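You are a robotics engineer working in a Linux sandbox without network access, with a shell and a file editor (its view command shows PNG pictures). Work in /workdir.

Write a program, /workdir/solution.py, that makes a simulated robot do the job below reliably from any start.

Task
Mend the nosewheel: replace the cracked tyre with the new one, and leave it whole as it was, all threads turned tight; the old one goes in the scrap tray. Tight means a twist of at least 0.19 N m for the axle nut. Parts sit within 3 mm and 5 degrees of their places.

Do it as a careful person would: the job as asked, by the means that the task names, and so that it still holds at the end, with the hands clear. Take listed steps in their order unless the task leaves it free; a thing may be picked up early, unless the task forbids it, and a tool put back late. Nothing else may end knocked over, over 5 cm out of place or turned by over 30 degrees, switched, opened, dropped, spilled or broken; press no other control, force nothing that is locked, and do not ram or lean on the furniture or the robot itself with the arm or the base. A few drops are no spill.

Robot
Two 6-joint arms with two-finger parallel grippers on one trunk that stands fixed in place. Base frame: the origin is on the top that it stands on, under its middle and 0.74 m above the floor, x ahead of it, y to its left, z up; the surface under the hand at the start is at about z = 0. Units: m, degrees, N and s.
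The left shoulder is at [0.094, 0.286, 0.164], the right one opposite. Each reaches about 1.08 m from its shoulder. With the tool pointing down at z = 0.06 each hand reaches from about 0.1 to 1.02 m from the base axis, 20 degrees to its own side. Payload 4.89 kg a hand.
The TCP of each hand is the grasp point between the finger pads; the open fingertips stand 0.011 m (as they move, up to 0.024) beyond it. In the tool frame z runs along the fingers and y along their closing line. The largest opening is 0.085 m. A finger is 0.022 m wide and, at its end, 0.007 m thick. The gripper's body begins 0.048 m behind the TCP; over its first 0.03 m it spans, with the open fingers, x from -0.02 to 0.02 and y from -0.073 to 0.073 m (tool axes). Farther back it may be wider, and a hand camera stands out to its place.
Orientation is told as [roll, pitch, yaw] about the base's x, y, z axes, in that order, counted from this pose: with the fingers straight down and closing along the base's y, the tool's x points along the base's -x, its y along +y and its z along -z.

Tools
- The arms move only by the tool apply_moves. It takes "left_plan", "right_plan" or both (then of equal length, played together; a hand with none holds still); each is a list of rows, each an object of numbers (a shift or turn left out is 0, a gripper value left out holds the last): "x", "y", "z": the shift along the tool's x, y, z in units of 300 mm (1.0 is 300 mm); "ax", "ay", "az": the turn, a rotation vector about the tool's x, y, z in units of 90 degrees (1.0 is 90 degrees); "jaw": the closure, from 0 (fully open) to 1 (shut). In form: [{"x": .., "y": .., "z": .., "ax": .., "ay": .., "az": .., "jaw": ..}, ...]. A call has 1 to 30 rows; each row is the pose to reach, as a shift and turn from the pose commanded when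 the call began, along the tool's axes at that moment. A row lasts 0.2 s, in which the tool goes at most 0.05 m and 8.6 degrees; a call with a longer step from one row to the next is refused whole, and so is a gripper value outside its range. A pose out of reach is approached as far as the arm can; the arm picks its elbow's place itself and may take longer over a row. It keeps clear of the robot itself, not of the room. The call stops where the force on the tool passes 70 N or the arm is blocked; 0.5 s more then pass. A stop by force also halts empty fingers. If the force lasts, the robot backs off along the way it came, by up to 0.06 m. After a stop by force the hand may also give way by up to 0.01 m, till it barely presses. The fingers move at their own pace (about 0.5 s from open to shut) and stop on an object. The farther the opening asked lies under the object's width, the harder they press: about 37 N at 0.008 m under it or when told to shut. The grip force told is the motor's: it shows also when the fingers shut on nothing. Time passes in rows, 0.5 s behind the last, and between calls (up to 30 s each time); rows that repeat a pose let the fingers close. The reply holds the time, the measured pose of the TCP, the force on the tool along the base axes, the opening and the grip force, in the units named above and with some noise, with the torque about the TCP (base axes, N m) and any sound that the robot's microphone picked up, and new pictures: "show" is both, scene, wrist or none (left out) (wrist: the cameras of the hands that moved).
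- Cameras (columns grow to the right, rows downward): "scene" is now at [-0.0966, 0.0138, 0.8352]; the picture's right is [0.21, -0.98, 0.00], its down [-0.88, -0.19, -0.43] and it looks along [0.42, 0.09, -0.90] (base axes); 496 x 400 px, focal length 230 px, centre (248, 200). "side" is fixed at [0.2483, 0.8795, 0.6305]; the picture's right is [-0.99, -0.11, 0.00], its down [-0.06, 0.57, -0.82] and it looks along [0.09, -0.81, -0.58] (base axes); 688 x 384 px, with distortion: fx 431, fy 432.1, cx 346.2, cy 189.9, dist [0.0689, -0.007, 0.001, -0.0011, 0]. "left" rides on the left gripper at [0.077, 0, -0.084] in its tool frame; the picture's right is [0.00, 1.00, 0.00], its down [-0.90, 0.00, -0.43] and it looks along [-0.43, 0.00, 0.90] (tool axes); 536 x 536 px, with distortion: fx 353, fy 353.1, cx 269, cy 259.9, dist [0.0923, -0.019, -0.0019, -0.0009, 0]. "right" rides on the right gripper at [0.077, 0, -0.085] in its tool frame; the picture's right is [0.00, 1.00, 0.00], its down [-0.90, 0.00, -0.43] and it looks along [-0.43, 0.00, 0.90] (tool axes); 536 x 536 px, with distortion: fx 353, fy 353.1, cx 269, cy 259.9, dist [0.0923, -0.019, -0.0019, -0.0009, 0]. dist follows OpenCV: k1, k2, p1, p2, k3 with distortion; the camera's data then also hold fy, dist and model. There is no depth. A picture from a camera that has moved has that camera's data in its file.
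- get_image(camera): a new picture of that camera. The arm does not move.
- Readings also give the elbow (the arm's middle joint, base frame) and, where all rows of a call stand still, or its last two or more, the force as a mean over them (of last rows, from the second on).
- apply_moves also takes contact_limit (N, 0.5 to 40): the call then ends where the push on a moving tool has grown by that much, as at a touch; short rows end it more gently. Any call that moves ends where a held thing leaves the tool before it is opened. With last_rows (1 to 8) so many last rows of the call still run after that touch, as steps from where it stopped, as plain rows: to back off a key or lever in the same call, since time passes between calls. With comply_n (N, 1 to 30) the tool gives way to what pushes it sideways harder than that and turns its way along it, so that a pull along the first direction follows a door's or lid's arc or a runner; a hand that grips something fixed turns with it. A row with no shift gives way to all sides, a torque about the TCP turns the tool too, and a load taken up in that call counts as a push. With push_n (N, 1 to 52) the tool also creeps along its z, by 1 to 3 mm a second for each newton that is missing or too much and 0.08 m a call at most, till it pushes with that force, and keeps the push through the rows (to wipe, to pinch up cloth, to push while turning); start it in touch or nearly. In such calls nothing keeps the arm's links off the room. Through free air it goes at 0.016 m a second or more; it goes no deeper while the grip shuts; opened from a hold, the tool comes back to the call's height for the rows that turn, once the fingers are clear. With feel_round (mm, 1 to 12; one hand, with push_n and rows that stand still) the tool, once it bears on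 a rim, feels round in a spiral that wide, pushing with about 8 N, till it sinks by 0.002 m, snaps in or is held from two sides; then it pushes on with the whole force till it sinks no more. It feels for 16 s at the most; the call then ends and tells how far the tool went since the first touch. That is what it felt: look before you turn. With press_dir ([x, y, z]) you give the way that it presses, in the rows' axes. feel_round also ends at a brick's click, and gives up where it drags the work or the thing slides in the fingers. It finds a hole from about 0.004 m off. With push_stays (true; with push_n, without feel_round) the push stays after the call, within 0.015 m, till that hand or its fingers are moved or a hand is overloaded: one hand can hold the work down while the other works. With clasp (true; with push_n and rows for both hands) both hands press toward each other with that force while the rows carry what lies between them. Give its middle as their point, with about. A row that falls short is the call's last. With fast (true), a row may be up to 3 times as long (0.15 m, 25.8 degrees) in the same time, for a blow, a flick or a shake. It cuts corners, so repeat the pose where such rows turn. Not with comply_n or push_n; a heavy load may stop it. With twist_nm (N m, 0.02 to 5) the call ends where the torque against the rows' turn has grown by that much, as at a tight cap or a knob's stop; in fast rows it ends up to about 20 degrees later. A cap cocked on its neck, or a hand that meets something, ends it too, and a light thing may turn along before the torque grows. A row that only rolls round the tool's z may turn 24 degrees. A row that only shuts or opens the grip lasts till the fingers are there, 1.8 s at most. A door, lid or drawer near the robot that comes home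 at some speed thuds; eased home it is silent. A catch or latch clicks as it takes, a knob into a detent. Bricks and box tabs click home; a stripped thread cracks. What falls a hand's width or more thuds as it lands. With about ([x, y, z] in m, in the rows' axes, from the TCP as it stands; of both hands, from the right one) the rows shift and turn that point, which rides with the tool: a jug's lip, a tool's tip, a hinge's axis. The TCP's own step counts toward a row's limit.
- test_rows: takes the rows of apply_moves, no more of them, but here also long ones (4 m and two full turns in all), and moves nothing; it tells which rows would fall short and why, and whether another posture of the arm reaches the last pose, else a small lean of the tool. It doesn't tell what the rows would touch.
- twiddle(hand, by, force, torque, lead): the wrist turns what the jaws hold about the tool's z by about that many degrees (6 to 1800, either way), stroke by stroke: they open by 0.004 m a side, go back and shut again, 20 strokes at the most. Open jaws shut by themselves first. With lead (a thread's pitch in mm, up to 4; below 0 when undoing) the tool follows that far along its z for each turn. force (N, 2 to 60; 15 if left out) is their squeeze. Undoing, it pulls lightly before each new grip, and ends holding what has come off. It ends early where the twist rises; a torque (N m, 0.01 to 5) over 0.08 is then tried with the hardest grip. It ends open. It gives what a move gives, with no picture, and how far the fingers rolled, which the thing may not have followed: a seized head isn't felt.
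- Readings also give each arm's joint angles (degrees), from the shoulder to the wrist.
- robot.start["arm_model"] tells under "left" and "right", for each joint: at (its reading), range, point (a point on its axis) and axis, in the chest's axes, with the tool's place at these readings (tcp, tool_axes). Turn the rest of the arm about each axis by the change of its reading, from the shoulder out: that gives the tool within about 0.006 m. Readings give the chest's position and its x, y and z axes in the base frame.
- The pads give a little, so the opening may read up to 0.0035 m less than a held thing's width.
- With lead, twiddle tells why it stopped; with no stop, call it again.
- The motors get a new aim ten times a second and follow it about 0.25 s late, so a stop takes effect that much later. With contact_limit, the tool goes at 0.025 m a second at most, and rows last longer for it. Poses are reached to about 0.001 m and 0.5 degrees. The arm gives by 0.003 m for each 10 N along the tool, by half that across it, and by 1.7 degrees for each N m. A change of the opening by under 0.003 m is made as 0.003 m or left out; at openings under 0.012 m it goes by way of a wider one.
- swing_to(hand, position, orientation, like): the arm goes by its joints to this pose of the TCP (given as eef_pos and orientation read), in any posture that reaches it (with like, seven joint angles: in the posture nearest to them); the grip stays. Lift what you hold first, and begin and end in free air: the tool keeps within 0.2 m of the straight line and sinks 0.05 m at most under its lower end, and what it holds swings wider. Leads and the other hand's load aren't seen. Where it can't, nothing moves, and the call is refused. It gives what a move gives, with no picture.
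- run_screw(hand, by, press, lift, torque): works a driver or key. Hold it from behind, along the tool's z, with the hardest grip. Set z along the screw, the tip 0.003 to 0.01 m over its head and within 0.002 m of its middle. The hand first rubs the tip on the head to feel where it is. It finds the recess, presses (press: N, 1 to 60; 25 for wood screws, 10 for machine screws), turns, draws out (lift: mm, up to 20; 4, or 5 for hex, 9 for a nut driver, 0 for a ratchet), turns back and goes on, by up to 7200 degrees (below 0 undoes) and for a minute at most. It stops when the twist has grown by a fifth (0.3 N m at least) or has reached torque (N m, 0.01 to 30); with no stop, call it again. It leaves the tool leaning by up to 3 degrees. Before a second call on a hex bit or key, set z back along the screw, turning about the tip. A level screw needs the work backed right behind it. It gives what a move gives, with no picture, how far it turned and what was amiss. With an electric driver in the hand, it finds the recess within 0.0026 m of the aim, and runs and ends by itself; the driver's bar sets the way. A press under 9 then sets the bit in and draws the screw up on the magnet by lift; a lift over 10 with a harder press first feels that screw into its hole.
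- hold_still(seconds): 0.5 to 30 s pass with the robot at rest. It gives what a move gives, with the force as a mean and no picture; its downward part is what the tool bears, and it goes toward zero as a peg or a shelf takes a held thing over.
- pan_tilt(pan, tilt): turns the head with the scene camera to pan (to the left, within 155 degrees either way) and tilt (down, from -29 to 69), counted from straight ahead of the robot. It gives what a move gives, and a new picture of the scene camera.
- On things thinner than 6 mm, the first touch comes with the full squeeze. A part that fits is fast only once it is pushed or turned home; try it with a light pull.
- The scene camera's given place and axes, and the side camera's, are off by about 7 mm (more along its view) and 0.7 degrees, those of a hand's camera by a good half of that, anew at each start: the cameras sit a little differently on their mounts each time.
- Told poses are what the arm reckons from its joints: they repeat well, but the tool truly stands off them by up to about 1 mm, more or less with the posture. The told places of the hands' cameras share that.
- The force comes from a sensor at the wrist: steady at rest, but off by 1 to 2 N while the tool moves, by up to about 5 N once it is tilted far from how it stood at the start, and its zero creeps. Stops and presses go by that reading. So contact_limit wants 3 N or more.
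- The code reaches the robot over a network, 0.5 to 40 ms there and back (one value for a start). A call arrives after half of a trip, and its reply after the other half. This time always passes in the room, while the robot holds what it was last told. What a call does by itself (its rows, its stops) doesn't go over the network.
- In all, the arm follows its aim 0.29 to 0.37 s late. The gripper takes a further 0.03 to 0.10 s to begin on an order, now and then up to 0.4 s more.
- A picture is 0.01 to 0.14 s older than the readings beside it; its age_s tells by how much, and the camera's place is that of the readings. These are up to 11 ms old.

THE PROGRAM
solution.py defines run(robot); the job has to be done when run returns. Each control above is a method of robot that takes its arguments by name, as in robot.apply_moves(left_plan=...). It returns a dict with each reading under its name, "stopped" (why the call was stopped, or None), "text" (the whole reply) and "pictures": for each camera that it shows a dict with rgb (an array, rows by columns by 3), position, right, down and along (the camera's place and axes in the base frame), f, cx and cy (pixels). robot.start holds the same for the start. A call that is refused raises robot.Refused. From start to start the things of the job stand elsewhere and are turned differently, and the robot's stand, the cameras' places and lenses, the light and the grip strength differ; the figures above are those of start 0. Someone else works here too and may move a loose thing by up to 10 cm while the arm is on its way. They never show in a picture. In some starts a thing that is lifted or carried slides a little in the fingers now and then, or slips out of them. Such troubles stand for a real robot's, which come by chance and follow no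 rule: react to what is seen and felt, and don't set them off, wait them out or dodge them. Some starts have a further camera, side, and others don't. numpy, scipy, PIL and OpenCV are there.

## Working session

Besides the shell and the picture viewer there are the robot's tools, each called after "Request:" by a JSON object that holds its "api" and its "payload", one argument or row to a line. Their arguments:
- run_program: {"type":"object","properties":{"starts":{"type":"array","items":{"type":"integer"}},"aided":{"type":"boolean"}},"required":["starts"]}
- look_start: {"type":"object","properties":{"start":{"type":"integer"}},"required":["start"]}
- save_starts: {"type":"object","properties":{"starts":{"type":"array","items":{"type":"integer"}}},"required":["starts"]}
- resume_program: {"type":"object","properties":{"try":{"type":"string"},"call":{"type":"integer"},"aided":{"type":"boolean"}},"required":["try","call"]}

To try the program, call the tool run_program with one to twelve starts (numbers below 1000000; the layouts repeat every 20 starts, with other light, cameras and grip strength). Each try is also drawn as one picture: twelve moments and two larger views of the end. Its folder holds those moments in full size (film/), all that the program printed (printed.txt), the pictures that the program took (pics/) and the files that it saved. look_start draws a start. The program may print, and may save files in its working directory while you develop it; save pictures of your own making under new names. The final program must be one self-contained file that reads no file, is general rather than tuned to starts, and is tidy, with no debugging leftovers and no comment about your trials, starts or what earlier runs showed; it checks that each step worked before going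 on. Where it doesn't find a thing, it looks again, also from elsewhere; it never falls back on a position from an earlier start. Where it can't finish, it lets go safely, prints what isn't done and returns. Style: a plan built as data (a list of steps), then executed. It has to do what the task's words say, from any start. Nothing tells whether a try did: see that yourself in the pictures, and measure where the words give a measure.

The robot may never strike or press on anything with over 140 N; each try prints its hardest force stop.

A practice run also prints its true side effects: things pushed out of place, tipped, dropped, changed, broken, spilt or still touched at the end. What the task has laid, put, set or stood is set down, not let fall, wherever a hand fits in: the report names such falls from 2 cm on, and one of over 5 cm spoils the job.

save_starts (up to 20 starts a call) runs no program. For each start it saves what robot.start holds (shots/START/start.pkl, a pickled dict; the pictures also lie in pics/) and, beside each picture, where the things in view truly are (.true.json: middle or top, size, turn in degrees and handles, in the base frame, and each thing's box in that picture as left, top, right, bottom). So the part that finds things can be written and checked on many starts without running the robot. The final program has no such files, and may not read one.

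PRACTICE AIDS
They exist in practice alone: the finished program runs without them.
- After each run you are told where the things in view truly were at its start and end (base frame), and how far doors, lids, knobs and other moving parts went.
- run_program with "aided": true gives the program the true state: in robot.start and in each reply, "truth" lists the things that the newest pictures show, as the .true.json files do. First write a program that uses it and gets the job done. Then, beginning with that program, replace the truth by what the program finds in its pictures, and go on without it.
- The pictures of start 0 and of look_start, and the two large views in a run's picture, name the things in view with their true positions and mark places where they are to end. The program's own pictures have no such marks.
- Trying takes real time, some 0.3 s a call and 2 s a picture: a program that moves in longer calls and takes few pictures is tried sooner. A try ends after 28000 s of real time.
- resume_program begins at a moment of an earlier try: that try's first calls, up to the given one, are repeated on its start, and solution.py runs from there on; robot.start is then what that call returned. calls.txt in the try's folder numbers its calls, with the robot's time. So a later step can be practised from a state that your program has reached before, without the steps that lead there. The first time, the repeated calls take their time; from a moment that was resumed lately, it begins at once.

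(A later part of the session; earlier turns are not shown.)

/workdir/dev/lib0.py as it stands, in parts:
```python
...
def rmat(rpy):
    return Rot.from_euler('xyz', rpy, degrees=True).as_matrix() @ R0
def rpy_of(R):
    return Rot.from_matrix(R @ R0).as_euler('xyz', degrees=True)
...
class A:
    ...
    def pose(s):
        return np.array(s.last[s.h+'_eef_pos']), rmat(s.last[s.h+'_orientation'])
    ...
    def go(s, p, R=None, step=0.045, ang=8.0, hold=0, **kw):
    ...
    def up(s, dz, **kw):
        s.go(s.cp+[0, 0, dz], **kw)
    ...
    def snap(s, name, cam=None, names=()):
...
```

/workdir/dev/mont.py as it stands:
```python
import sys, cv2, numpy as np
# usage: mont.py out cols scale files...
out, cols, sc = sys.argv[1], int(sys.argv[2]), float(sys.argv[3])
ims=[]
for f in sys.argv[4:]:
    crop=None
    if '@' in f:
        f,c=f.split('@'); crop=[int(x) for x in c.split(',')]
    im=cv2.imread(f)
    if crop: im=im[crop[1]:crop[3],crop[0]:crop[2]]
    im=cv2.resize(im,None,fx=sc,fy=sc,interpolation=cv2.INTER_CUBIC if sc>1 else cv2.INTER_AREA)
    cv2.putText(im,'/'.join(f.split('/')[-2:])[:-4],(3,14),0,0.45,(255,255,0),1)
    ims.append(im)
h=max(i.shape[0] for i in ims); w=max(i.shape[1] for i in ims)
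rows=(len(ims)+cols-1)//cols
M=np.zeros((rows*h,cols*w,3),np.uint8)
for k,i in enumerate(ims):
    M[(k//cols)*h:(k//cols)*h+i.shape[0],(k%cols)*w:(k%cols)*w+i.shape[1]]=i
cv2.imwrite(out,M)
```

View /workdir/runs/012_start16/film.png

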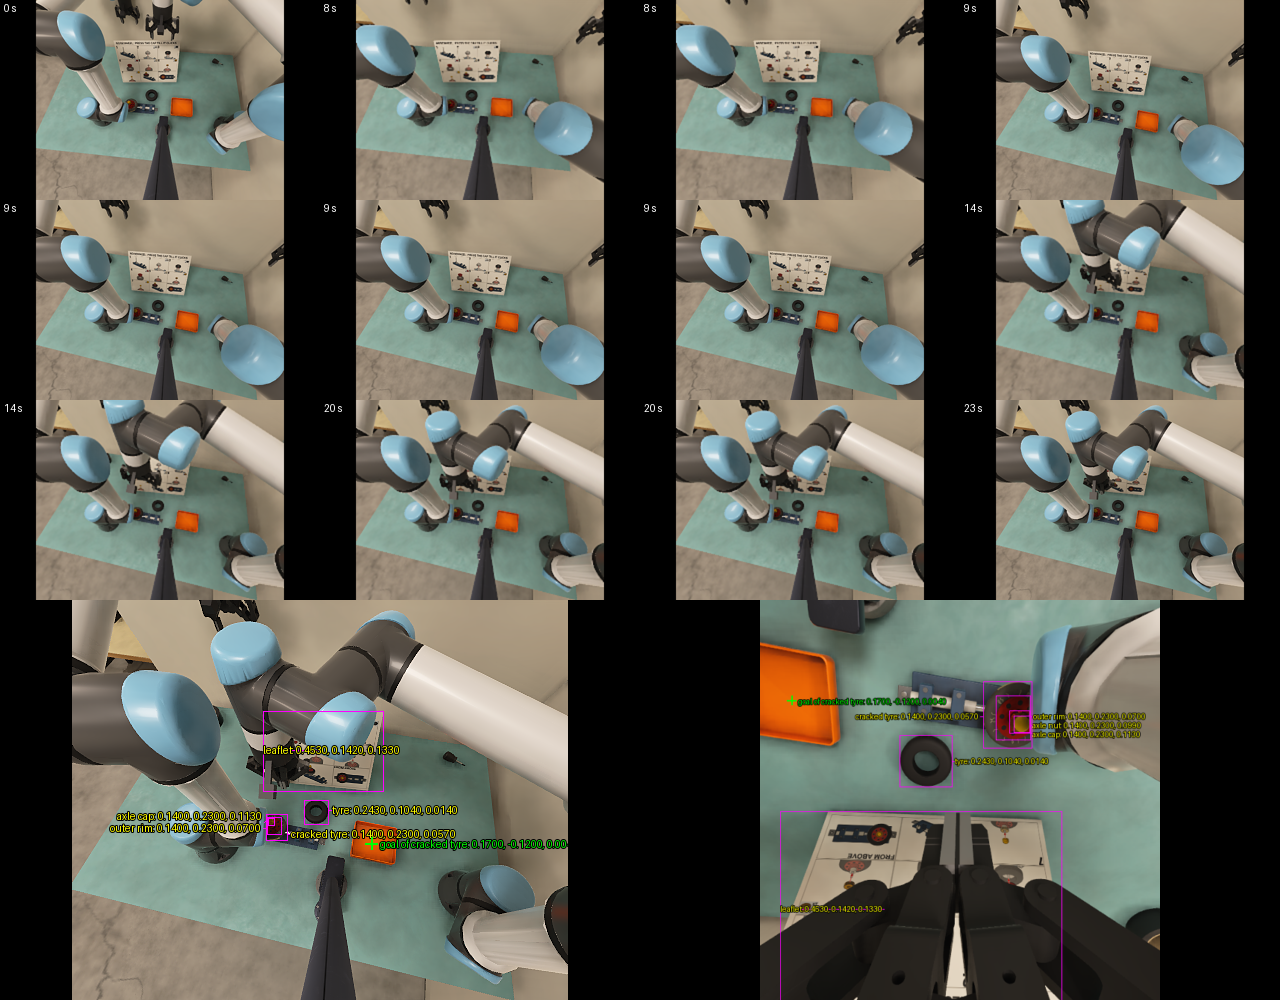

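```bash
cd /workdir && cat > dev/kin.py <<'E'
class Kin:
    def __init__(s, robot, h):
        m = robot.start['arm_model'][h]
        C = np.array(robot.start['chest axes']).T; c = np.array(robot.start['chest position'])
        s.at = np.array(m['at']); s.pt = np.array(m['point']) @ C.T + c; s.ax = np.array(m['axis']) @ C.T
        s.tcp = C @ m['tcp'] + c; s.R = C @ np.array(m['tool_axes']).T
    def fk(s, q):
        R = np.eye(3); t = np.zeros(3); pts = []
        for a, p, d in zip(s.ax, s.pt, np.radians(np.array(q) - s.at)):
            pts.append(R @ p + t)
            Q = Rot.from_rotvec(a*d).as_matrix()
            t = R @ (p - Q @ p) + t; R = R @ Q
        return R @ s.tcp + t, R @ s.R, np.array(pts)
def swing(robot, k, h, q):
    p, R, _ = k.fk(q)
    try:
        r = robot.swing_to(hand=h, position=p.tolist(), orientation=rpy_of(R).tolist(), like=[float(x) for x in q])
        print('sw', r['t'], r[h+'_eef_pos'], r[h+'_joint angles'], r['stopped'], [x for x in r['text'].split('\n') if not x.startswith(('t:', 'left_', 'right_', 'chest', 'head pan'))])
        return r
    except robot.Refused as e:
        print('refused', q, e)
E
cat dev/lib0.py dev/kin.py > solution.py; cat >> solution.py <<'E'
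def run(robot):
    T = {t['name']: t for t in robot.start['truth']}
    X, Y = T['outer rim']['centre'][:2]
    k = Kin(robot, 'left')
    b = A(robot, 'left'); a = A(robot)
    a.go([*a.cp[:2], 0.44], say=False); a.go([0.36, -0.32, 0.44], rmat([0,0,0]), say=False)
    b.go([*b.cp[:2], 0.46], say=False)
    j = b.last['left_joint angles'][0]
    swing(robot, k, 'left', [j, -10, 0, 45, 35, 90, 0])
    for j1 in (60, 115, 165):
        swing(robot, k, 'left', [j1, -10, 0, 45, 35, 90, 0])
    swing(robot, k, 'left', [165, 15, 0, 60, 75, 90, 0])
    a.last = robot.pan_tilt(pan=12, tilt=64)
    a.snap('scene', 'scene')
    a.go([X, Y, 0.25], rmat([0,0,60]))
    def test(p, R):
        aa = a.cR.T @ (np.array(p) - a.cp) / 0.3; bb = Rot.from_matrix(a.cR.T @ R).as_rotvec(degrees=True)/90
        r = robot.test_rows(right_plan=[dict(x=aa[0], y=aa[1], z=aa[2], ax=bb[0], ay=bb[1], az=bb[2])])
        return r['text']
    tx, ty = T['tyre']['centre'][:2]
    for z in (0.14, 0.07, 0.04):
        print(z, test([tx, ty, z], rmat([0,0,70]))[:300].replace('\n', ' '))
    if abs(tx-0.214) < 0.002:
        for y in np.arange(0.56, -0.35, -0.04):
            print(f'{y:5.2f} ' + ''.join('#' if 'short' in test([x, y, 0.03], rmat([0,0,70])) else '.' for x in np.arange(-0.08, 0.42, 0.02)))
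    print('.'*10+' '*1500+'.')
E
```

```text
(no output)
```

Request:
{"api": "run_program", "payload": {
  "starts": [9,16,17,19],
  "aided": true
}}

```text
start 9: the program ran to its end; ended at 19 s after 14 calls; force stops 0; side effects: none; picture: runs/013_start9/film.png
truly, at the start (base frame, m): tyre middle [0.372, 0.411, 0.014], turned -157.0 degrees; outer rim middle [0.19, 0.23, 0.07], turned -90.0 degrees; axle nut middle [0.19, 0.23, 0.099], turned -90.0 degrees; axle cap middle [0.19, 0.23, 0.113], turned -90.0 degrees; cracked tyre middle [0.19, 0.23, 0.057], turned -90.0 degrees; scrap tray top [0.22, -0.12, 0.004], turned -90.0 degrees; leaflet middle [0.478, 0.018, 0.133], turned -92.0 degrees; duct tape middle [0.64, 0.68, 0.024], turned -78.0 degrees
truly, at the end (base frame, m): tyre middle [0.372, 0.411, 0.014], turned -157.0 degrees; outer rim middle [0.19, 0.23, 0.07], turned -90.0 degrees; axle nut middle [0.19, 0.23, 0.099], turned -90.0 degrees; axle cap middle [0.19, 0.23, 0.113], turned -90.0 degrees; cracked tyre middle [0.19, 0.23, 0.057], turned -90.0 degrees; scrap tray top [0.22, -0.12, 0.004], turned -90.0 degrees; leaflet middle [0.478, 0.018, 0.133], turned -92.0 degrees; scrap tray middle [0.22, -0.12, 0.015], turned -90.0 degrees
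sw 6.4 [0.3439, 0.4448, 0.6616] [-33.2, -10.1, 0.0, 45.2, 35.2, 89.8, -0.1] None []
sw 9.0 [0.0695, 0.1357, 0.6612] [60.1, -10.0, 0.0, 45.1, 35.0, 90.1, 0.1] None []
sw 10.9 [-0.168, 0.25, 0.6614] [115.5, -10.1, 0.0, 45.2, 35.2, 90.3, 0.4] None []
sw 12.7 [-0.2173, 0.4848, 0.6617] [165.2, -10.0, 0.0, 45.0, 35.1, 90.2, 0.1] None []
sw 14.4 [-0.5435, 0.3972, 0.4339] [165.0, 15.1, 0.0, 59.9, 75.0, 90.0, 0.1] None []
 t19.1 p[189.0 229.9 249.7] e[-1.0 -0.1 -0.3] o[-0.3 0.0 59.8] F[0.1 0.0 0.3] Mz0.0 w85.3 g0 
0.14 every row is in reach
0.07 every row is in reach
0.04 every row is in reach
..........                                                                                                                                                                                                                                                                                                                                                                                                                                                                                                                                                                                                                                                                                                                                                                                                                                                                                                                                                                                                                                                                                                                                                                                                                                                                                                                                                                                                                                                                                                                                                            .

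start 16: the program ran to its end; ended at 19 s after 14 calls; force stops 0; side effects: none; picture: runs/013_start16/film.png
truly, at the start (base frame, m): tyre middle [0.243, 0.104, 0.014], turned -54.0 degrees; outer rim middle [0.14, 0.23, 0.07], turned -90.0 degrees; axle nut middle [0.14, 0.23, 0.099], turned -90.0 degrees; axle cap middle [0.14, 0.23, 0.113], turned -90.0 degrees; cracked tyre middle [0.14, 0.23, 0.057], turned -90.0 degrees; scrap tray top [0.17, -0.12, 0.004], turned -90.0 degrees; leaflet middle [0.453, 0.142, 0.133], turned -85.0 degrees
truly, at the end (base frame, m): tyre middle [0.243, 0.104, 0.014], turned -54.0 degrees; outer rim middle [0.14, 0.23, 0.07], turned -90.0 degrees; axle nut middle [0.14, 0.23, 0.099], turned -90.0 degrees; axle cap middle [0.14, 0.23, 0.113], turned -90.0 degrees; cracked tyre middle [0.14, 0.23, 0.057], turned -90.0 degrees; scrap tray top [0.17, -0.12, 0.004], turned -90.0 degrees; leaflet middle [0.453, 0.142, 0.133], turned -85.0 degrees; scrap tray middle [0.17, -0.12, 0.015], turned -90.0 degrees
sw 6.5 [0.3097, 0.2847, 0.6621] [0.2, -10.3, 0.0, 45.2, 35.3, 89.9, -0.2] None []
sw 8.5 [0.0698, 0.1358, 0.6612] [60.0, -10.0, 0.0, 45.0, 34.9, 90.0, 0.2] None []
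sw 10.4 [-0.1677, 0.2496, 0.6617] [115.0, -10.1, 0.0, 45.1, 35.0, 89.9, 0.1] None []
sw 12.2 [-0.2175, 0.4849, 0.6613] [165.2, -9.9, 0.0, 45.0, 35.0, 90.1, 0.3] None []
sw 13.8 [-0.5435, 0.3972, 0.4332] [165.0, 15.2, 0.0, 59.8, 74.6, 90.0, 0.2] None []
 t18.6 p[139.1 229.5 249.9] e[-0.9 -0.5 -0.1] o[-0.2 0.0 60.1] F[0.3 -0.6 -0.1] Mz0.0 w85.2 g0 
0.14 every row is in reach
0.07 every row is in reach
0.04 every row is in reach
..........                                                                                                                                                                                                                                                                                                                                                                                                                                                                                                                                                                                                                                                                                                                                                                                                                                                                                                                                                                                                                                                                                                                                                                                                                                                                                                                                                                                                                                                                                                                                                            .

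start 17: the program ran to its end; ended at 27 s after 589 calls; force stops 0; side effects: none; picture: runs/013_start17/film.png
truly, at the start (base frame, m): tyre middle [0.214, 0.463, 0.014], turned -74.0 degrees; outer rim middle [0.24, 0.23, 0.07], turned -90.0 degrees; axle nut middle [0.24, 0.23, 0.099], turned -90.0 degrees; axle cap middle [0.24, 0.23, 0.113], turned -90.0 degrees; cracked tyre middle [0.24, 0.23, 0.057], turned -90.0 degrees; scrap tray top [0.27, -0.12, 0.004], turned -90.0 degrees; leaflet middle [0.505, 0.193, 0.133], turned -106.0 degrees; duct tape middle [0.69, 0.68, 0.024], turned -78.0 degrees
truly, at the end (base frame, m): tyre middle [0.214, 0.463, 0.014], turned -74.0 degrees; outer rim middle [0.24, 0.23, 0.07], turned -90.0 degrees; axle nut middle [0.24, 0.23, 0.099], turned -90.0 degrees; axle cap middle [0.24, 0.23, 0.113], turned -90.0 degrees; cracked tyre middle [0.24, 0.23, 0.057], turned -90.0 degrees; scrap tray top [0.27, -0.12, 0.004], turned -90.0 degrees; leaflet middle [0.505, 0.193, 0.133], turned -106.0 degrees; scrap tray middle [0.27, -0.12, 0.015], turned -90.0 degrees
xes)
0.04 right hand would fall short: row 1 (row 1: the arm would meet the robot's body; short by 0.041 m and 1.0 degrees; no clear posture reaches the last pose from here; it does with the tool turned by [14.0, 6.0, 0.0] degrees about the base axes)
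 0.56 #########################
 0.52 #########################
 0.48 #########################
 0.44 ################........#
 0.40 ################.........
 0.36 ###############..........
 0.32 .##############..........
 0.28 .........................
 0.24 .........................
 0.20 .........................
 0.16 ######...................
 0.12 #######..................
 0.08 #######..................
 0.04 ########.................
-0.00 ##########...............
-0.04 ##########...............
-0.08 #########................
-0.12 ######...................
-0.16 #####....................
-0.20 #############............
-0.24 ################.........
-0.28 ##################.......
-0.32 ###################......
..........                                                                                                                                                                                                                                                                                                                                                                                                                                                                                                                                                                                                                                                                                                                                                                                                                                                                                                                                                                                                                                                                                                                                                                                                                                                                                                                                                                                                                                                                                                                                                            .

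start 19: the program ran to its end; ended at 19 s after 14 calls; force stops 0; side effects: none; picture: runs/013_start19/film.png
truly, at the start (base frame, m): tyre middle [0.286, 0.35, 0.014], turned -27.0 degrees; outer rim middle [0.19, 0.23, 0.07], turned -90.0 degrees; axle spacer middle [0.19, 0.23, 0.089], turned -90.0 degrees; axle nut middle [0.19, 0.23, 0.099], turned -90.0 degrees; axle cap middle [0.19, 0.23, 0.113], turned -90.0 degrees; cracked tyre middle [0.19, 0.23, 0.057], turned -90.0 degrees; scrap tray top [0.22, -0.12, 0.004], turned -90.0 degrees; leaflet middle [0.535, 0.075, 0.133], turned -99.0 degrees; scrap tray middle [0.22, -0.12, 0.015], turned -90.0 degrees; duct tape middle [0.64, 0.68, 0.024], turned -78.0 degrees
truly, at the end (base frame, m): tyre middle [0.286, 0.35, 0.014], turned -27.0 degrees; outer rim middle [0.19, 0.23, 0.07], turned -90.0 degrees; axle spacer middle [0.19, 0.23, 0.089], turned -90.0 degrees; axle nut middle [0.19, 0.23, 0.099], turned -90.0 degrees; axle cap middle [0.19, 0.23, 0.113], turned -90.0 degrees; cracked tyre middle [0.19, 0.23, 0.057], turned -90.0 degrees; scrap tray top [0.22, -0.12, 0.004], turned -90.0 degrees; leaflet middle [0.535, 0.075, 0.133], turned -99.0 degrees; scrap tray middle [0.22, -0.12, 0.015], turned -90.0 degrees
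sw 6.3 [0.3376, 0.4793, 0.6621] [-40.1, -10.2, 0.0, 45.1, 35.2, 90.1, 0.2] None []
sw 9.0 [0.0691, 0.1355, 0.6614] [60.1, -9.9, 0.0, 45.0, 34.9, 90.0, -0.1] None []
sw 10.9 [-0.1669, 0.249, 0.6614] [114.9, -10.2, 0.0, 45.3, 35.3, 90.0, 0.0] None []
sw 12.6 [-0.2161, 0.4845, 0.6615] [165.3, -9.9, 0.0, 44.9, 34.8, 90.4, 0.1] None []
sw 14.2 [-0.5439, 0.3969, 0.4335] [165.1, 15.4, 0.0, 59.5, 74.4, 90.2, 0.0] None []
 t18.8 p[189.6 229.5 250.2] e[-0.4 -0.5 0.2] o[-0.3 0.1 60.0] F[0.0 -0.7 -0.4] Mz0.0 w85.1 g0 
0.14 every row is in reach
0.07 every row is in reach
0.04 every row is in reach
..........                                                                                                                                                                                                                                                                                                                                                                                                                                                                                                                                                                                                                                                                                                                                                                                                                                                                                                                                                                                                                                                                                                                                                                                                                                                                                                                                                                                                                                                                                                                                                            .
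```

Request:
{"api": "save_starts", "payload": {
  "starts": [500000,500101,500202,500303,500404,500505,500606,500707,500808,500909,501010,501111,501212,501313,501414,501515,501616,501717,501818,501919]
}}

```text
shots/500000: start.pkl, pics/000_scene.true.json, pics/000_right.true.json, pics/000_left.true.json, pics/000_side.true.json
shots/500101: start.pkl, pics/000_scene.true.json, pics/000_right.true.json, pics/000_left.true.json, pics/000_side.true.json
shots/500202: start.pkl, pics/000_scene.true.json, pics/000_right.true.json, pics/000_left.true.json, pics/000_side.true.json
shots/500303: start.pkl, pics/000_scene.true.json, pics/000_right.true.json, pics/000_left.true.json, pics/000_side.true.json
shots/500404: start.pkl, pics/000_scene.true.json, pics/000_right.true.json, pics/000_left.true.json, pics/000_side.true.json
shots/500505: start.pkl, pics/000_scene.true.json, pics/000_right.true.json, pics/000_left.true.json, pics/000_side.true.json
shots/500606: start.pkl, pics/000_scene.true.json, pics/000_right.true.json, pics/000_left.true.json, pics/000_side.true.json
shots/500707: start.pkl, pics/000_scene.true.json, pics/000_right.true.json, pics/000_left.true.json, pics/000_side.true.json
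shots/500808: start.pkl, pics/000_scene.true.json, pics/000_right.true.json, pics/000_left.true.json, pics/000_side.true.json
shots/500909: start.pkl, pics/000_scene.true.json, pics/000_right.true.json, pics/000_left.true.json, pics/000_side.true.json
shots/501010: start.pkl, pics/000_scene.true.json, pics/000_right.true.json, pics/000_left.true.json, pics/000_side.true.json
shots/501111: start.pkl, pics/000_scene.true.json, pics/000_right.true.json, pics/000_left.true.json, pics/000_side.true.json
shots/501212: start.pkl, pics/000_scene.true.json, pics/000_right.true.json, pics/000_left.true.json, pics/000_side.true.json
shots/501313: start.pkl, pics/000_scene.true.json, pics/000_right.true.json, pics/000_left.true.json, pics/000_side.true.json
shots/501414: start.pkl, pics/000_scene.true.json, pics/000_right.true.json, pics/000_left.true.json, pics/000_side.true.json
shots/501515: start.pkl, pics/000_scene.true.json, pics/000_right.true.json, pics/000_left.true.json, pics/000_side.true.json
shots/501616: start.pkl, pics/000_scene.true.json, pics/000_right.true.json, pics/000_left.true.json, pics/000_side.true.json
shots/501717: start.pkl, pics/000_scene.true.json, pics/000_right.true.json, pics/000_left.true.json, pics/000_side.true.json
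shots/501818: start.pkl, pics/000_scene.true.json, pics/000_right.true.json, pics/000_left.true.json, pics/000_side.true.json
shots/501919: start.pkl, pics/000_scene.true.json, pics/000_right.true.json, pics/000_left.true.json, pics/000_side.true.json
```

```bash
cd /workdir && head -14 runs/013_start17/printed.txt | cut -c1-330; python3 dev/mont.py m1.png 5 0.6 shots/50*/pics/000_right.png;  python3 dev/mont.py m2.png 5 0.65 shots/50*/pics/000_scene.png
```

```text
sw 6.7 [0.3404, 0.4676, 0.6616] [-37.7, -10.2, 0.0, 45.2, 35.3, 90.0, 0.1] None []
sw 9.5 [0.069, 0.1356, 0.6612] [60.2, -10.0, 0.0, 45.1, 35.0, 90.1, 0.3] None []
sw 11.4 [-0.1675, 0.2492, 0.6613] [115.2, -10.1, 0.0, 45.2, 35.3, 90.2, 0.1] None []
sw 13.3 [-0.2166, 0.4841, 0.6611] [164.9, -10.1, 0.0, 45.2, 35.1, 90.0, -0.1] None []
sw 14.9 [-0.5439, 0.3968, 0.4335] [164.9, 15.2, 0.0, 59.8, 74.7, 89.9, 0.0] None []
 t20.5 p[240.6 229.9 250.7] e[0.6 -0.1 0.7] o[-0.2 0.0 60.0] F[-0.3 -0.3 -0.1] Mz0.01 w85.1 g0 
0.14 right hand would fall short: row 1 (row 1: the arm would meet the robot's body; short by 0.03 m and 1.0 degrees; no clear posture reaches the last pose from here; it does with the tool turned by [14.0, -5.0, 0.0] degrees about the base axes)
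0.07 right hand would fall short: row 1 (row 1: the arm would meet the robot's body; short by 0.035 m and 1.0 degrees; no clear posture reaches the last pose from here; it does with the tool turned by [14.0, 6.0, 0.0] degrees about the base axes)
0.04 right hand would fall short: row 1 (row 1: the arm would meet the robot's body; short by 0.041 m and 1.0 degrees; no clear posture reaches the last pose from here; it does with the tool turned by [14.0, 6.0, 0.0] degrees about the base axes)
 0.56 #########################
 0.52 #########################
 0.48 #########################
 0.44 ################........#
 0.40 ################.........
```

View /workdir/m1.png

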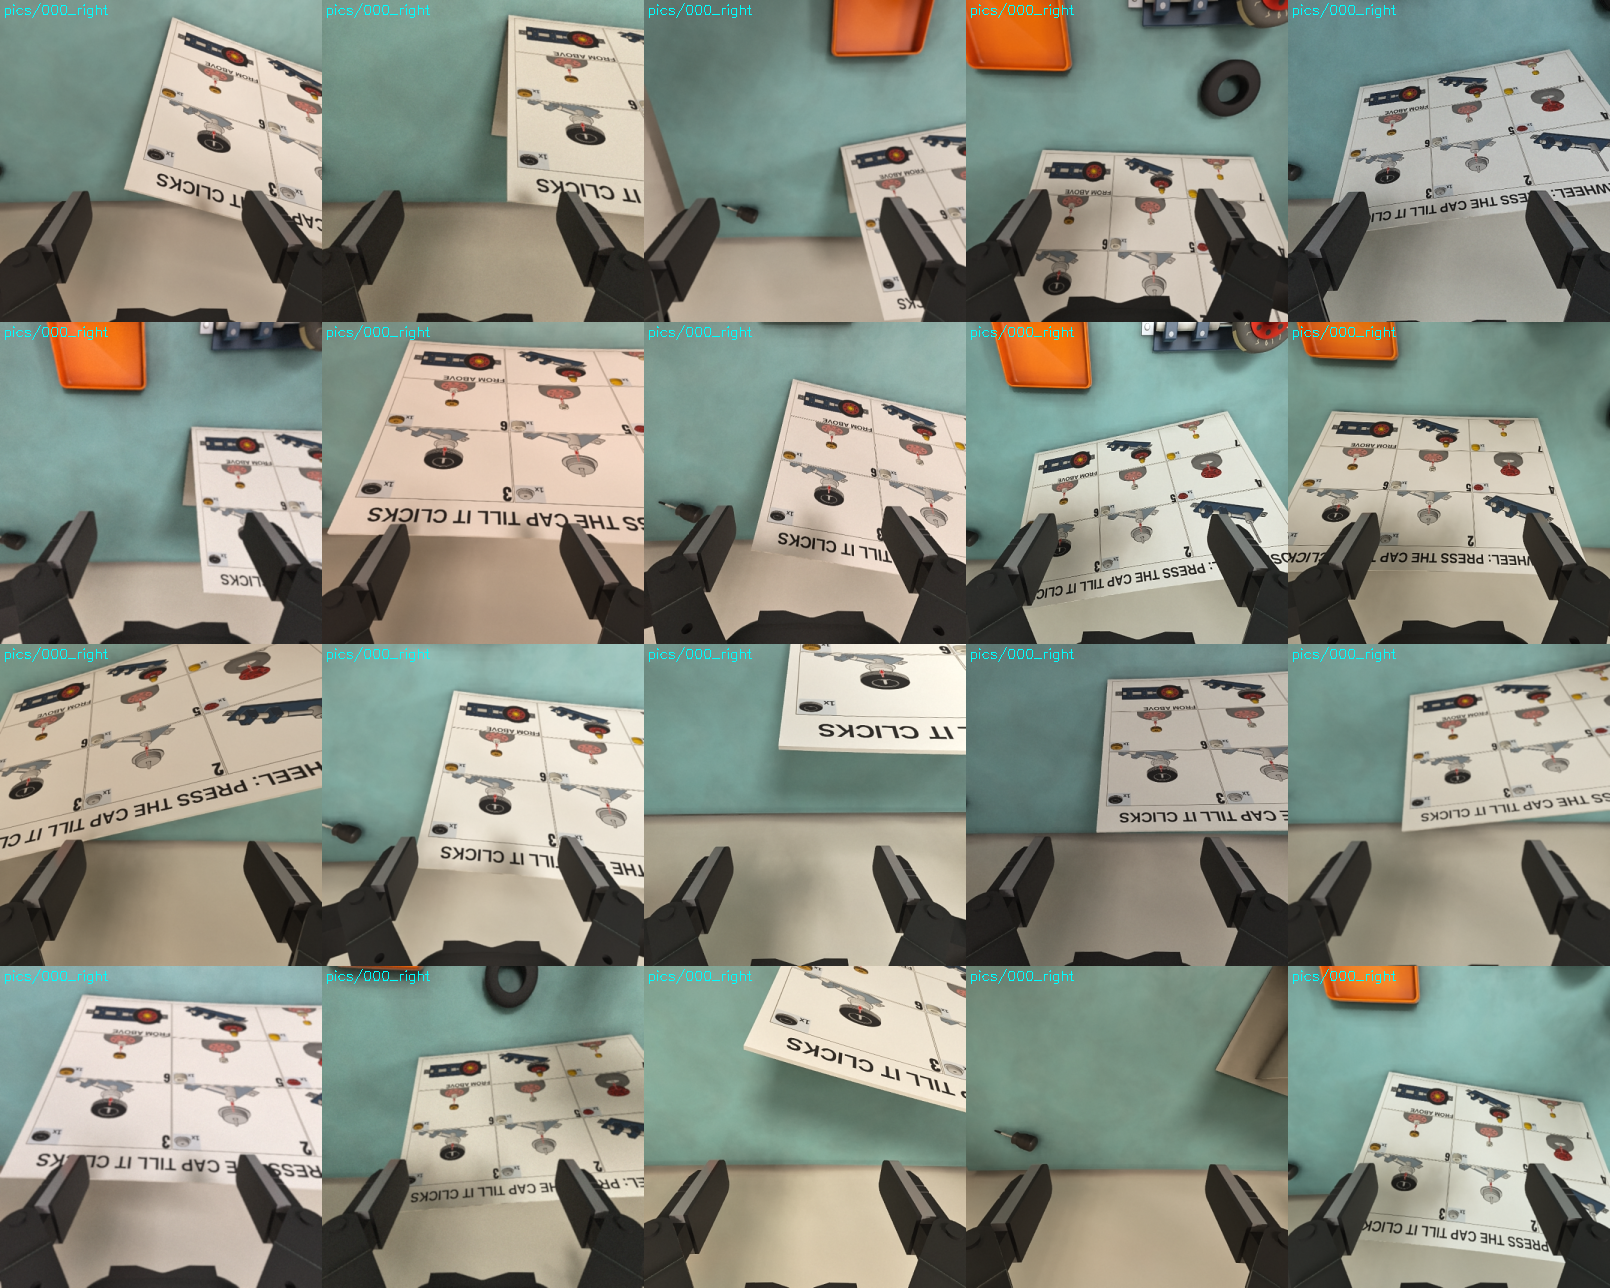

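View /workdir/m2.png

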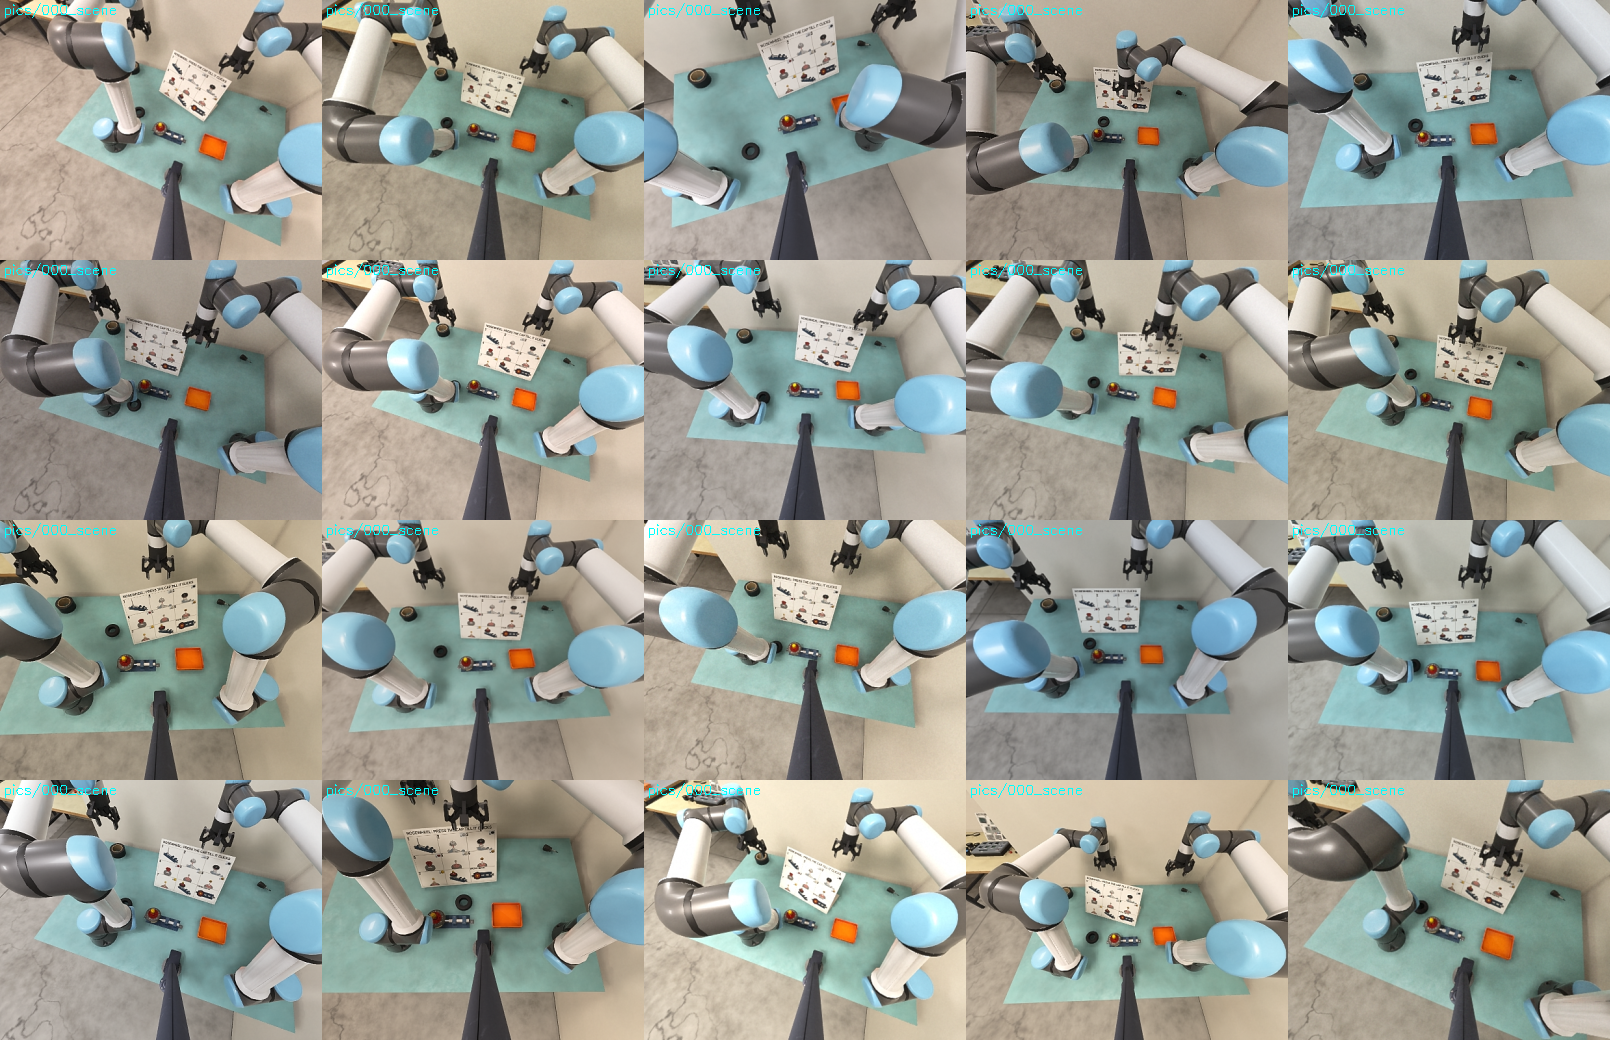

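```bash
cd /workdir && ls runs/005_start0/*.png | xargs -n1 basename | tr '\n' ' '; python3 - <<'E'
import pickle
d=pickle.load(open('runs/012_start1/cal1.pkl','rb'))
print({k:(v if k!='rgb' else v.shape) for k,v in d['pic'].items()})
print(d['truth'])
d=pickle.load(open('runs/012_start1/scene.pkl','rb'))
print({k:(v if k!='rgb' else v.shape) for k,v in d['pic'].items()})
E
python3 dev/mont.py m1.png 5 0.62 $(ls runs/005_start0/*.png | grep -v film | head -20)
```

```text
e0.png e1.png film.png n2.png n3.png n4.png r0.png r1.png r2.png r3.png room0.png room150.png room90.png s0.png s1.png s2.png s3.png {'position': array([0.2022, 0.1137, 0.2362]), 'right': array([-8.645e-01,  5.025e-01,  4.000e-04]), 'down': array([0.455 , 0.7823, 0.4256]), 'along': array([ 0.2136,  0.3681, -0.9049]), 'f': 353.0, 'cx': 269.0, 'cy': 259.9, 'fy': 353.1, 'dist': array([ 0.0923, -0.019 , -0.0019, -0.0009,  0.    ]), 'model': 'radial', 'age_s': 0.048, 'rgb': (536, 536, 3)}
[{'name': 'tyre', 'centre': [0.255, 0.4, 0.014], 'size': [0.09, 0.09, 0.028], 'yaw': -91.0, 'tilt': 0, 'foot_top_z': [0.0, 0.028]}, {'name': 'outer rim', 'centre': [0.24, 0.18, 0.07], 'size': [0.058, 0.058, 0.027], 'yaw': -90.0, 'tilt': 0, 'foot_top_z': [0.057, 0.084]}, {'name': 'axle nut', 'centre': [0.24, 0.18, 0.099], 'size': [0.027, 0.027, 0.01], 'yaw': -90.0, 'tilt': 0, 'foot_top_z': [0.094, 0.104]}, {'name': 'axle cap', 'centre': [0.24, 0.18, 0.113], 'size': [0.019, 0.018, 0.015], 'yaw': -90.0, 'tilt': 0, 'foot_top_z': [0.106, 0.121]}, {'name': 'cracked tyre', 'centre': [0.24, 0.18, 0.057], 'size': [0.09, 0.09, 0.028], 'yaw': -90.0, 'tilt': 0, 'foot_top_z': [0.043, 0.071]}, {'name': 'scrap tray', 'top': [0.27, -0.17, 0.004], 'size': [0.14, 0.12], 'yaw': -90.0}, {'name': 'leaflet', 'centre': [0.551, 0.153, 0.133], 'size':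 [0.42, 0.193, 0.265], 'yaw': -96.0, 'tilt': 0, 'foot_top_z': [0.0, 0.265]}, {'name': 'scrap tray', 'centre': [0.27, -0.17, 0.015], 'size': [0.15, 0.13, 0.03], 'yaw': -90.0, 'tilt': 0, 'foot_top_z': [0.0, 0.03]}]
{'position': array([-0.0959,  0.0137,  0.8359]), 'right': array([ 0.209 , -0.9779,  0.    ]), 'down': array([-0.8783, -0.1877, -0.4396]), 'along': array([ 0.4299,  0.0919, -0.8982]), 'f': 219.0, 'cx': 248.0, 'cy': 200.0, 'age_s': 0.024, 'rgb': (400, 496, 3)}
```

View /workdir/m1.png

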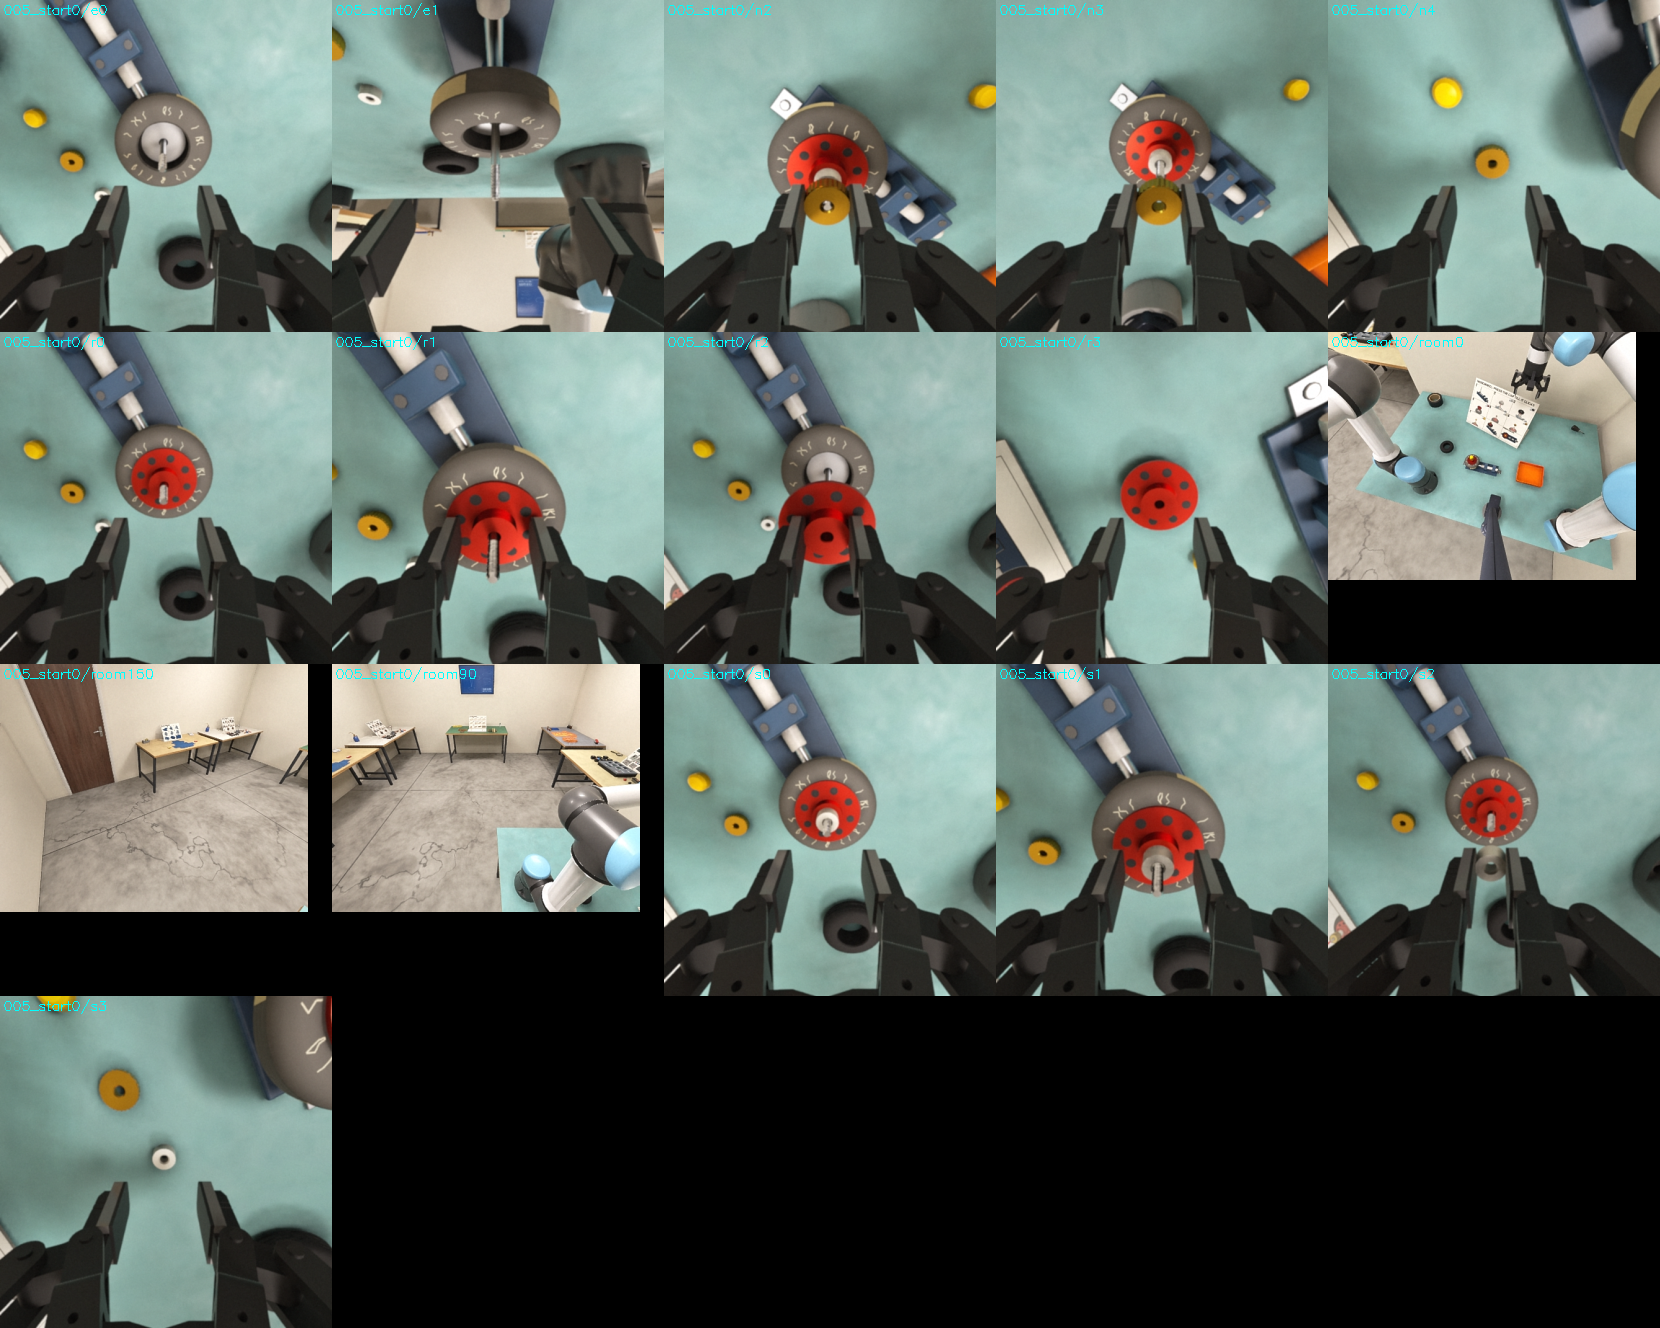

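```bash
cd /workdir && cat dev/lib0.py dev/kin.py > solution.py; cat >> solution.py <<'E'
def run(robot):
    k = Kin(robot, 'left')
    b = A(robot, 'left'); a = A(robot)
    a.go([*a.cp[:2], 0.44], say=False); a.go([0.36, -0.32, 0.44], rmat([0,0,0]), say=False)
    b.go([*b.cp[:2], 0.46], say=False)
    j = b.last['left_joint angles'][0]
    for j1 in (j, 60, 115, 165):
        swing(robot, k, 'left', [j1, -10, 0, 45, 35, 90, 0])
    P = np.array([0.24, 0.1, 0.26]); R = rmat([0,0,60])
    def e(tag):
        p, Rm = a.pose()
        print(tag, np.round((p-a.cp)*1e3,1), np.round(Rot.from_matrix(Rm@a.cR.T).as_rotvec(degrees=True),1), 'to P', np.round((p-P)*1e3,1)[:2])
    a.go(P, R, say=False); e('arrive')
    for i in range(3):
        a.last = robot.hold_still(seconds=0.5); e('hold')
    for d in ([0.05,0,0],[0,0.05,0],[-0.05,0,0],[0,-0.05,0],[0,0,0.05],[0,0,0.05],[0.05,0,0]):
        a.go(P+d, R, say=False); a.go(P, R, say=False, hold=1); e(f'from {d}')
    for i in range(6):
        a.up(-0.005, say=False); e('down5')
    for i in range(3):
        a.up(-0.01, step=0.002, say=False, contact_limit=5); e('down10 guarded')
    for i in range(3):
        a.go(a.cp, say=False); e('same')
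    for i in range(8):
        a.go(a.cp+[0.0003,0,0], say=False); e('x+.3')
    for i in range(8):
        a.go(a.cp+[0,0.0003,0], say=False); e('y+.3')
    for i in range(8):
        a.go(a.cp+[-0.0003,0,0], say=False); e('x-.3')
    for i in range(6):
        err = a.pose()[0]-P; err[2] = 0
        a.go(a.cp-err+[0,0,-0.003], say=False); e('servo down3')
    print('.'*10+' '*1500+'.')
E
```

```text
(no output)
```

Request:
{"api": "run_program", "payload": {
  "starts": [3,7],
  "aided": true
}}

```text
start 3: the program ran to its end; ended at 77 s after 67 calls; force stops 0; side effects: none; picture: runs/015_start3/film.png
truly, at the start (base frame, m): tyre middle [0.367, 0.219, 0.014], turned -69.0 degrees; outer rim middle [0.24, 0.23, 0.07], turned -90.0 degrees; axle nut middle [0.24, 0.23, 0.099], turned -90.0 degrees; axle cap middle [0.24, 0.23, 0.113], turned -90.0 degrees; cracked tyre middle [0.24, 0.23, 0.057], turned -90.0 degrees; scrap tray top [0.27, -0.12, 0.004], turned -90.0 degrees; leaflet middle [0.587, 0.084, 0.133], turned -92.0 degrees; scrap tray middle [0.27, -0.12, 0.015], turned -90.0 degrees; duct tape middle [0.69, 0.68, 0.024], turned -78.0 degrees
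truly, at the end (base frame, m): tyre middle [0.367, 0.219, 0.014], turned -69.0 degrees; outer rim middle [0.24, 0.23, 0.07], turned -90.0 degrees; axle spacer middle [0.24, 0.23, 0.089], turned -90.0 degrees; axle nut middle [0.24, 0.23, 0.099], turned -90.0 degrees; axle cap middle [0.24, 0.23, 0.113], turned -90.0 degrees; cracked tyre middle [0.24, 0.23, 0.057], turned -90.0 degrees; scrap tray top [0.27, -0.12, 0.004], turned -90.0 degrees; scrap tray middle [0.27, -0.12, 0.015], turned -90.0 degrees; leaflet middle [0.587, 0.084, 0.133], turned -92.0 degrees
 0.1  0.1 -0.2] to P [2.9 0.7]
y+.3 [ 0.5 -1.1 -0.3] [ 0.1  0.1 -0.2] to P [2.9 0.7]
y+.3 [ 0.1 -0.5 -0.2] [ 0.1  0.1 -0.2] to P [2.5 1.6]
y+.3 [ 0.1 -0.8 -0.3] [ 0.1  0.1 -0.2] to P [2.5 1.6]
x-.3 [ 0.5 -0.8 -0.3] [ 0.1  0.1 -0.2] to P [2.6 1.6]
x-.3 [ 0.8 -0.8 -0.3] [ 0.1  0.1 -0.2] to P [2.6 1.6]
x-.3 [ 1.1 -0.8 -0.3] [ 0.1  0.1 -0.2] to P [2.6 1.6]
x-.3 [ 0.2  0.1 -0.1] [ 0.1  0.1 -0.1] to P [1.4 2.5]
x-.3 [ 0.7 -0.1  0. ] [ 0.1  0.1 -0.2] to P [1.6 2.3]
x-.3 [1. 0. 0.] [ 0.1  0.1 -0.2] to P [1.6 2.4]
x-.3 [ 0.3 -0.2 -0.1] [ 0.1  0.1 -0.2] to P [0.6 2.2]
x-.3 [ 0.6 -0.2 -0.1] [ 0.1  0.1 -0.2] to P [0.6 2.2]
servo down3 [ 0.6  0.6 -0.2] [ 0.1  0.1 -0.2] to P [0.  0.8]
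servo down3 [0.8 0.6 0.3] [ 0.1  0.1 -0.2] to P [0.2 0. ]
servo down3 [ 0.2  0.4 -0.1] [ 0.1  0.1 -0.2] to P [-0.6 -0.2]
servo down3 [ 0.5  0.4 -0.2] [ 0.1  0.1 -0.2] to P [0.3 0. ]
servo down3 [ 0.8  0.2 -0.5] [ 0.1  0.1 -0.2] to P [ 0.3 -0.2]
servo down3 [ 0.3 -0.1 -0.6] [ 0.1  0.1 -0.2] to P [-0.5 -0.3]
..........                                                                                                                                                                                                                                                                                                                                                                                                                                                                                                                                                                                                                                                                                                                                                                                                                                                                                                                                                                                                                                                                                                                                                                                                                                                                                                                                                                                                                                                                                                                                                            .

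start 7: the program ran to its end; ended at 72 s after 67 calls; force stops 0; side effects: none; picture: runs/015_start7/film.png
truly, at the start (base frame, m): tyre middle [0.18, 0.288, 0.014], turned 14.0 degrees; outer rim middle [0.24, 0.08, 0.07], turned -90.0 degrees; axle nut middle [0.24, 0.08, 0.099], turned -90.0 degrees; axle cap middle [0.24, 0.08, 0.113], turned -90.0 degrees; cracked tyre middle [0.24, 0.08, 0.057], turned -90.0 degrees; scrap tray top [0.27, -0.27, 0.004], turned -90.0 degrees; leaflet middle [0.557, -0.115, 0.133], turned -102.0 degrees
truly, at the end (base frame, m): tyre middle [0.18, 0.288, 0.014], turned 14.0 degrees; outer rim middle [0.24, 0.08, 0.07], turned -90.0 degrees; axle nut middle [0.24, 0.08, 0.099], turned -90.0 degrees; axle cap middle [0.24, 0.08, 0.113], turned -90.0 degrees; cracked tyre middle [0.24, 0.08, 0.057], turned -90.0 degrees; scrap tray top [0.27, -0.27, 0.004], turned -90.0 degrees; leaflet middle [0.557, -0.115, 0.133], turned -102.0 degrees; scrap tray middle [0.27, -0.27, 0.015], turned -90.0 degrees
] [-0.1 -0.  -0.2] to P [2.3 0.5]
y+.3 [0.7 0.3 1. ] [-0.1 -0.  -0.2] to P [3.1 2.1]
y+.3 [0.7 0.  0.9] [-0.1 -0.  -0.2] to P [3.1 2.1]
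y+.3 [ 0.7 -0.3  1. ] [-0.1 -0.  -0.2] to P [3.1 2.1]
x-.3 [ 1.  -0.3  0.9] [-0.1 -0.  -0.2] to P [3.1 2.1]
x-.3 [ 0.3 -0.1  0.8] [-0.1 -0.  -0.2] to P [2.1 2.3]
x-.3 [ 0.7 -0.2  0.8] [-0.1 -0.  -0.2] to P [2.2 2.2]
x-.3 [ 1.  -0.2  0.8] [-0.1 -0.  -0.2] to P [2.2 2.2]
x-.3 [ 0.4 -0.3  0.8] [-0.1 -0.  -0.2] to P [1.3 2.1]
x-.3 [ 0.8 -0.3  0.9] [-0.1 -0.  -0.2] to P [1.4 2.1]
x-.3 [ 1.1 -0.3  0.8] [-0.1 -0.  -0.2] to P [1.4 2.1]
x-.3 [0.1 0.5 0.8] [-0.1 -0.  -0.2] to P [0.1 2.9]
servo down3 [0.8 0.1 0.4] [-0.1 -0.  -0.2] to P [ 0.7 -0.4]
servo down3 [ 0.5 -0.3  0.7] [-0.1 -0.  -0.2] to P [-0.3 -0.4]
servo down3 [0.  0.3 0.5] [-0.1 -0.  -0.2] to P [-0.5  0.6]
servo down3 [1.1 0.2 0.3] [-0.1 -0.  -0.2] to P [ 1.1 -0.1]
servo down3 [ 0.3 -0.6  0.8] [-0.1 -0.  -0.2] to P [-0.8 -0.8]
servo down3 [ 0.2 -0.   0.7] [-0.1 -0.  -0.2] to P [-0.1  0.6]
..........                                                                                                                                                                                                                                                                                                                                                                                                                                                                                                                                                                                                                                                                                                                                                                                                                                                                                                                                                                                                                                                                                                                                                                                                                                                                                                                                                                                                                                                                                                                                                            .
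```

```bash
cd /workdir && paste <(tail -n +5 runs/014_start3/printed.txt | cut -c1-85 | awk '{printf "%-85s\n",$0}') <(tail -n +5 runs/014_start7/printed.txt | cut -c1-85)
```

```text
tail: cannot open 'runs/014_start3/printed.txt' for reading: No such file or directory
tail: cannot open 'runs/014_start7/printed.txt' for reading: No such file or directory
```

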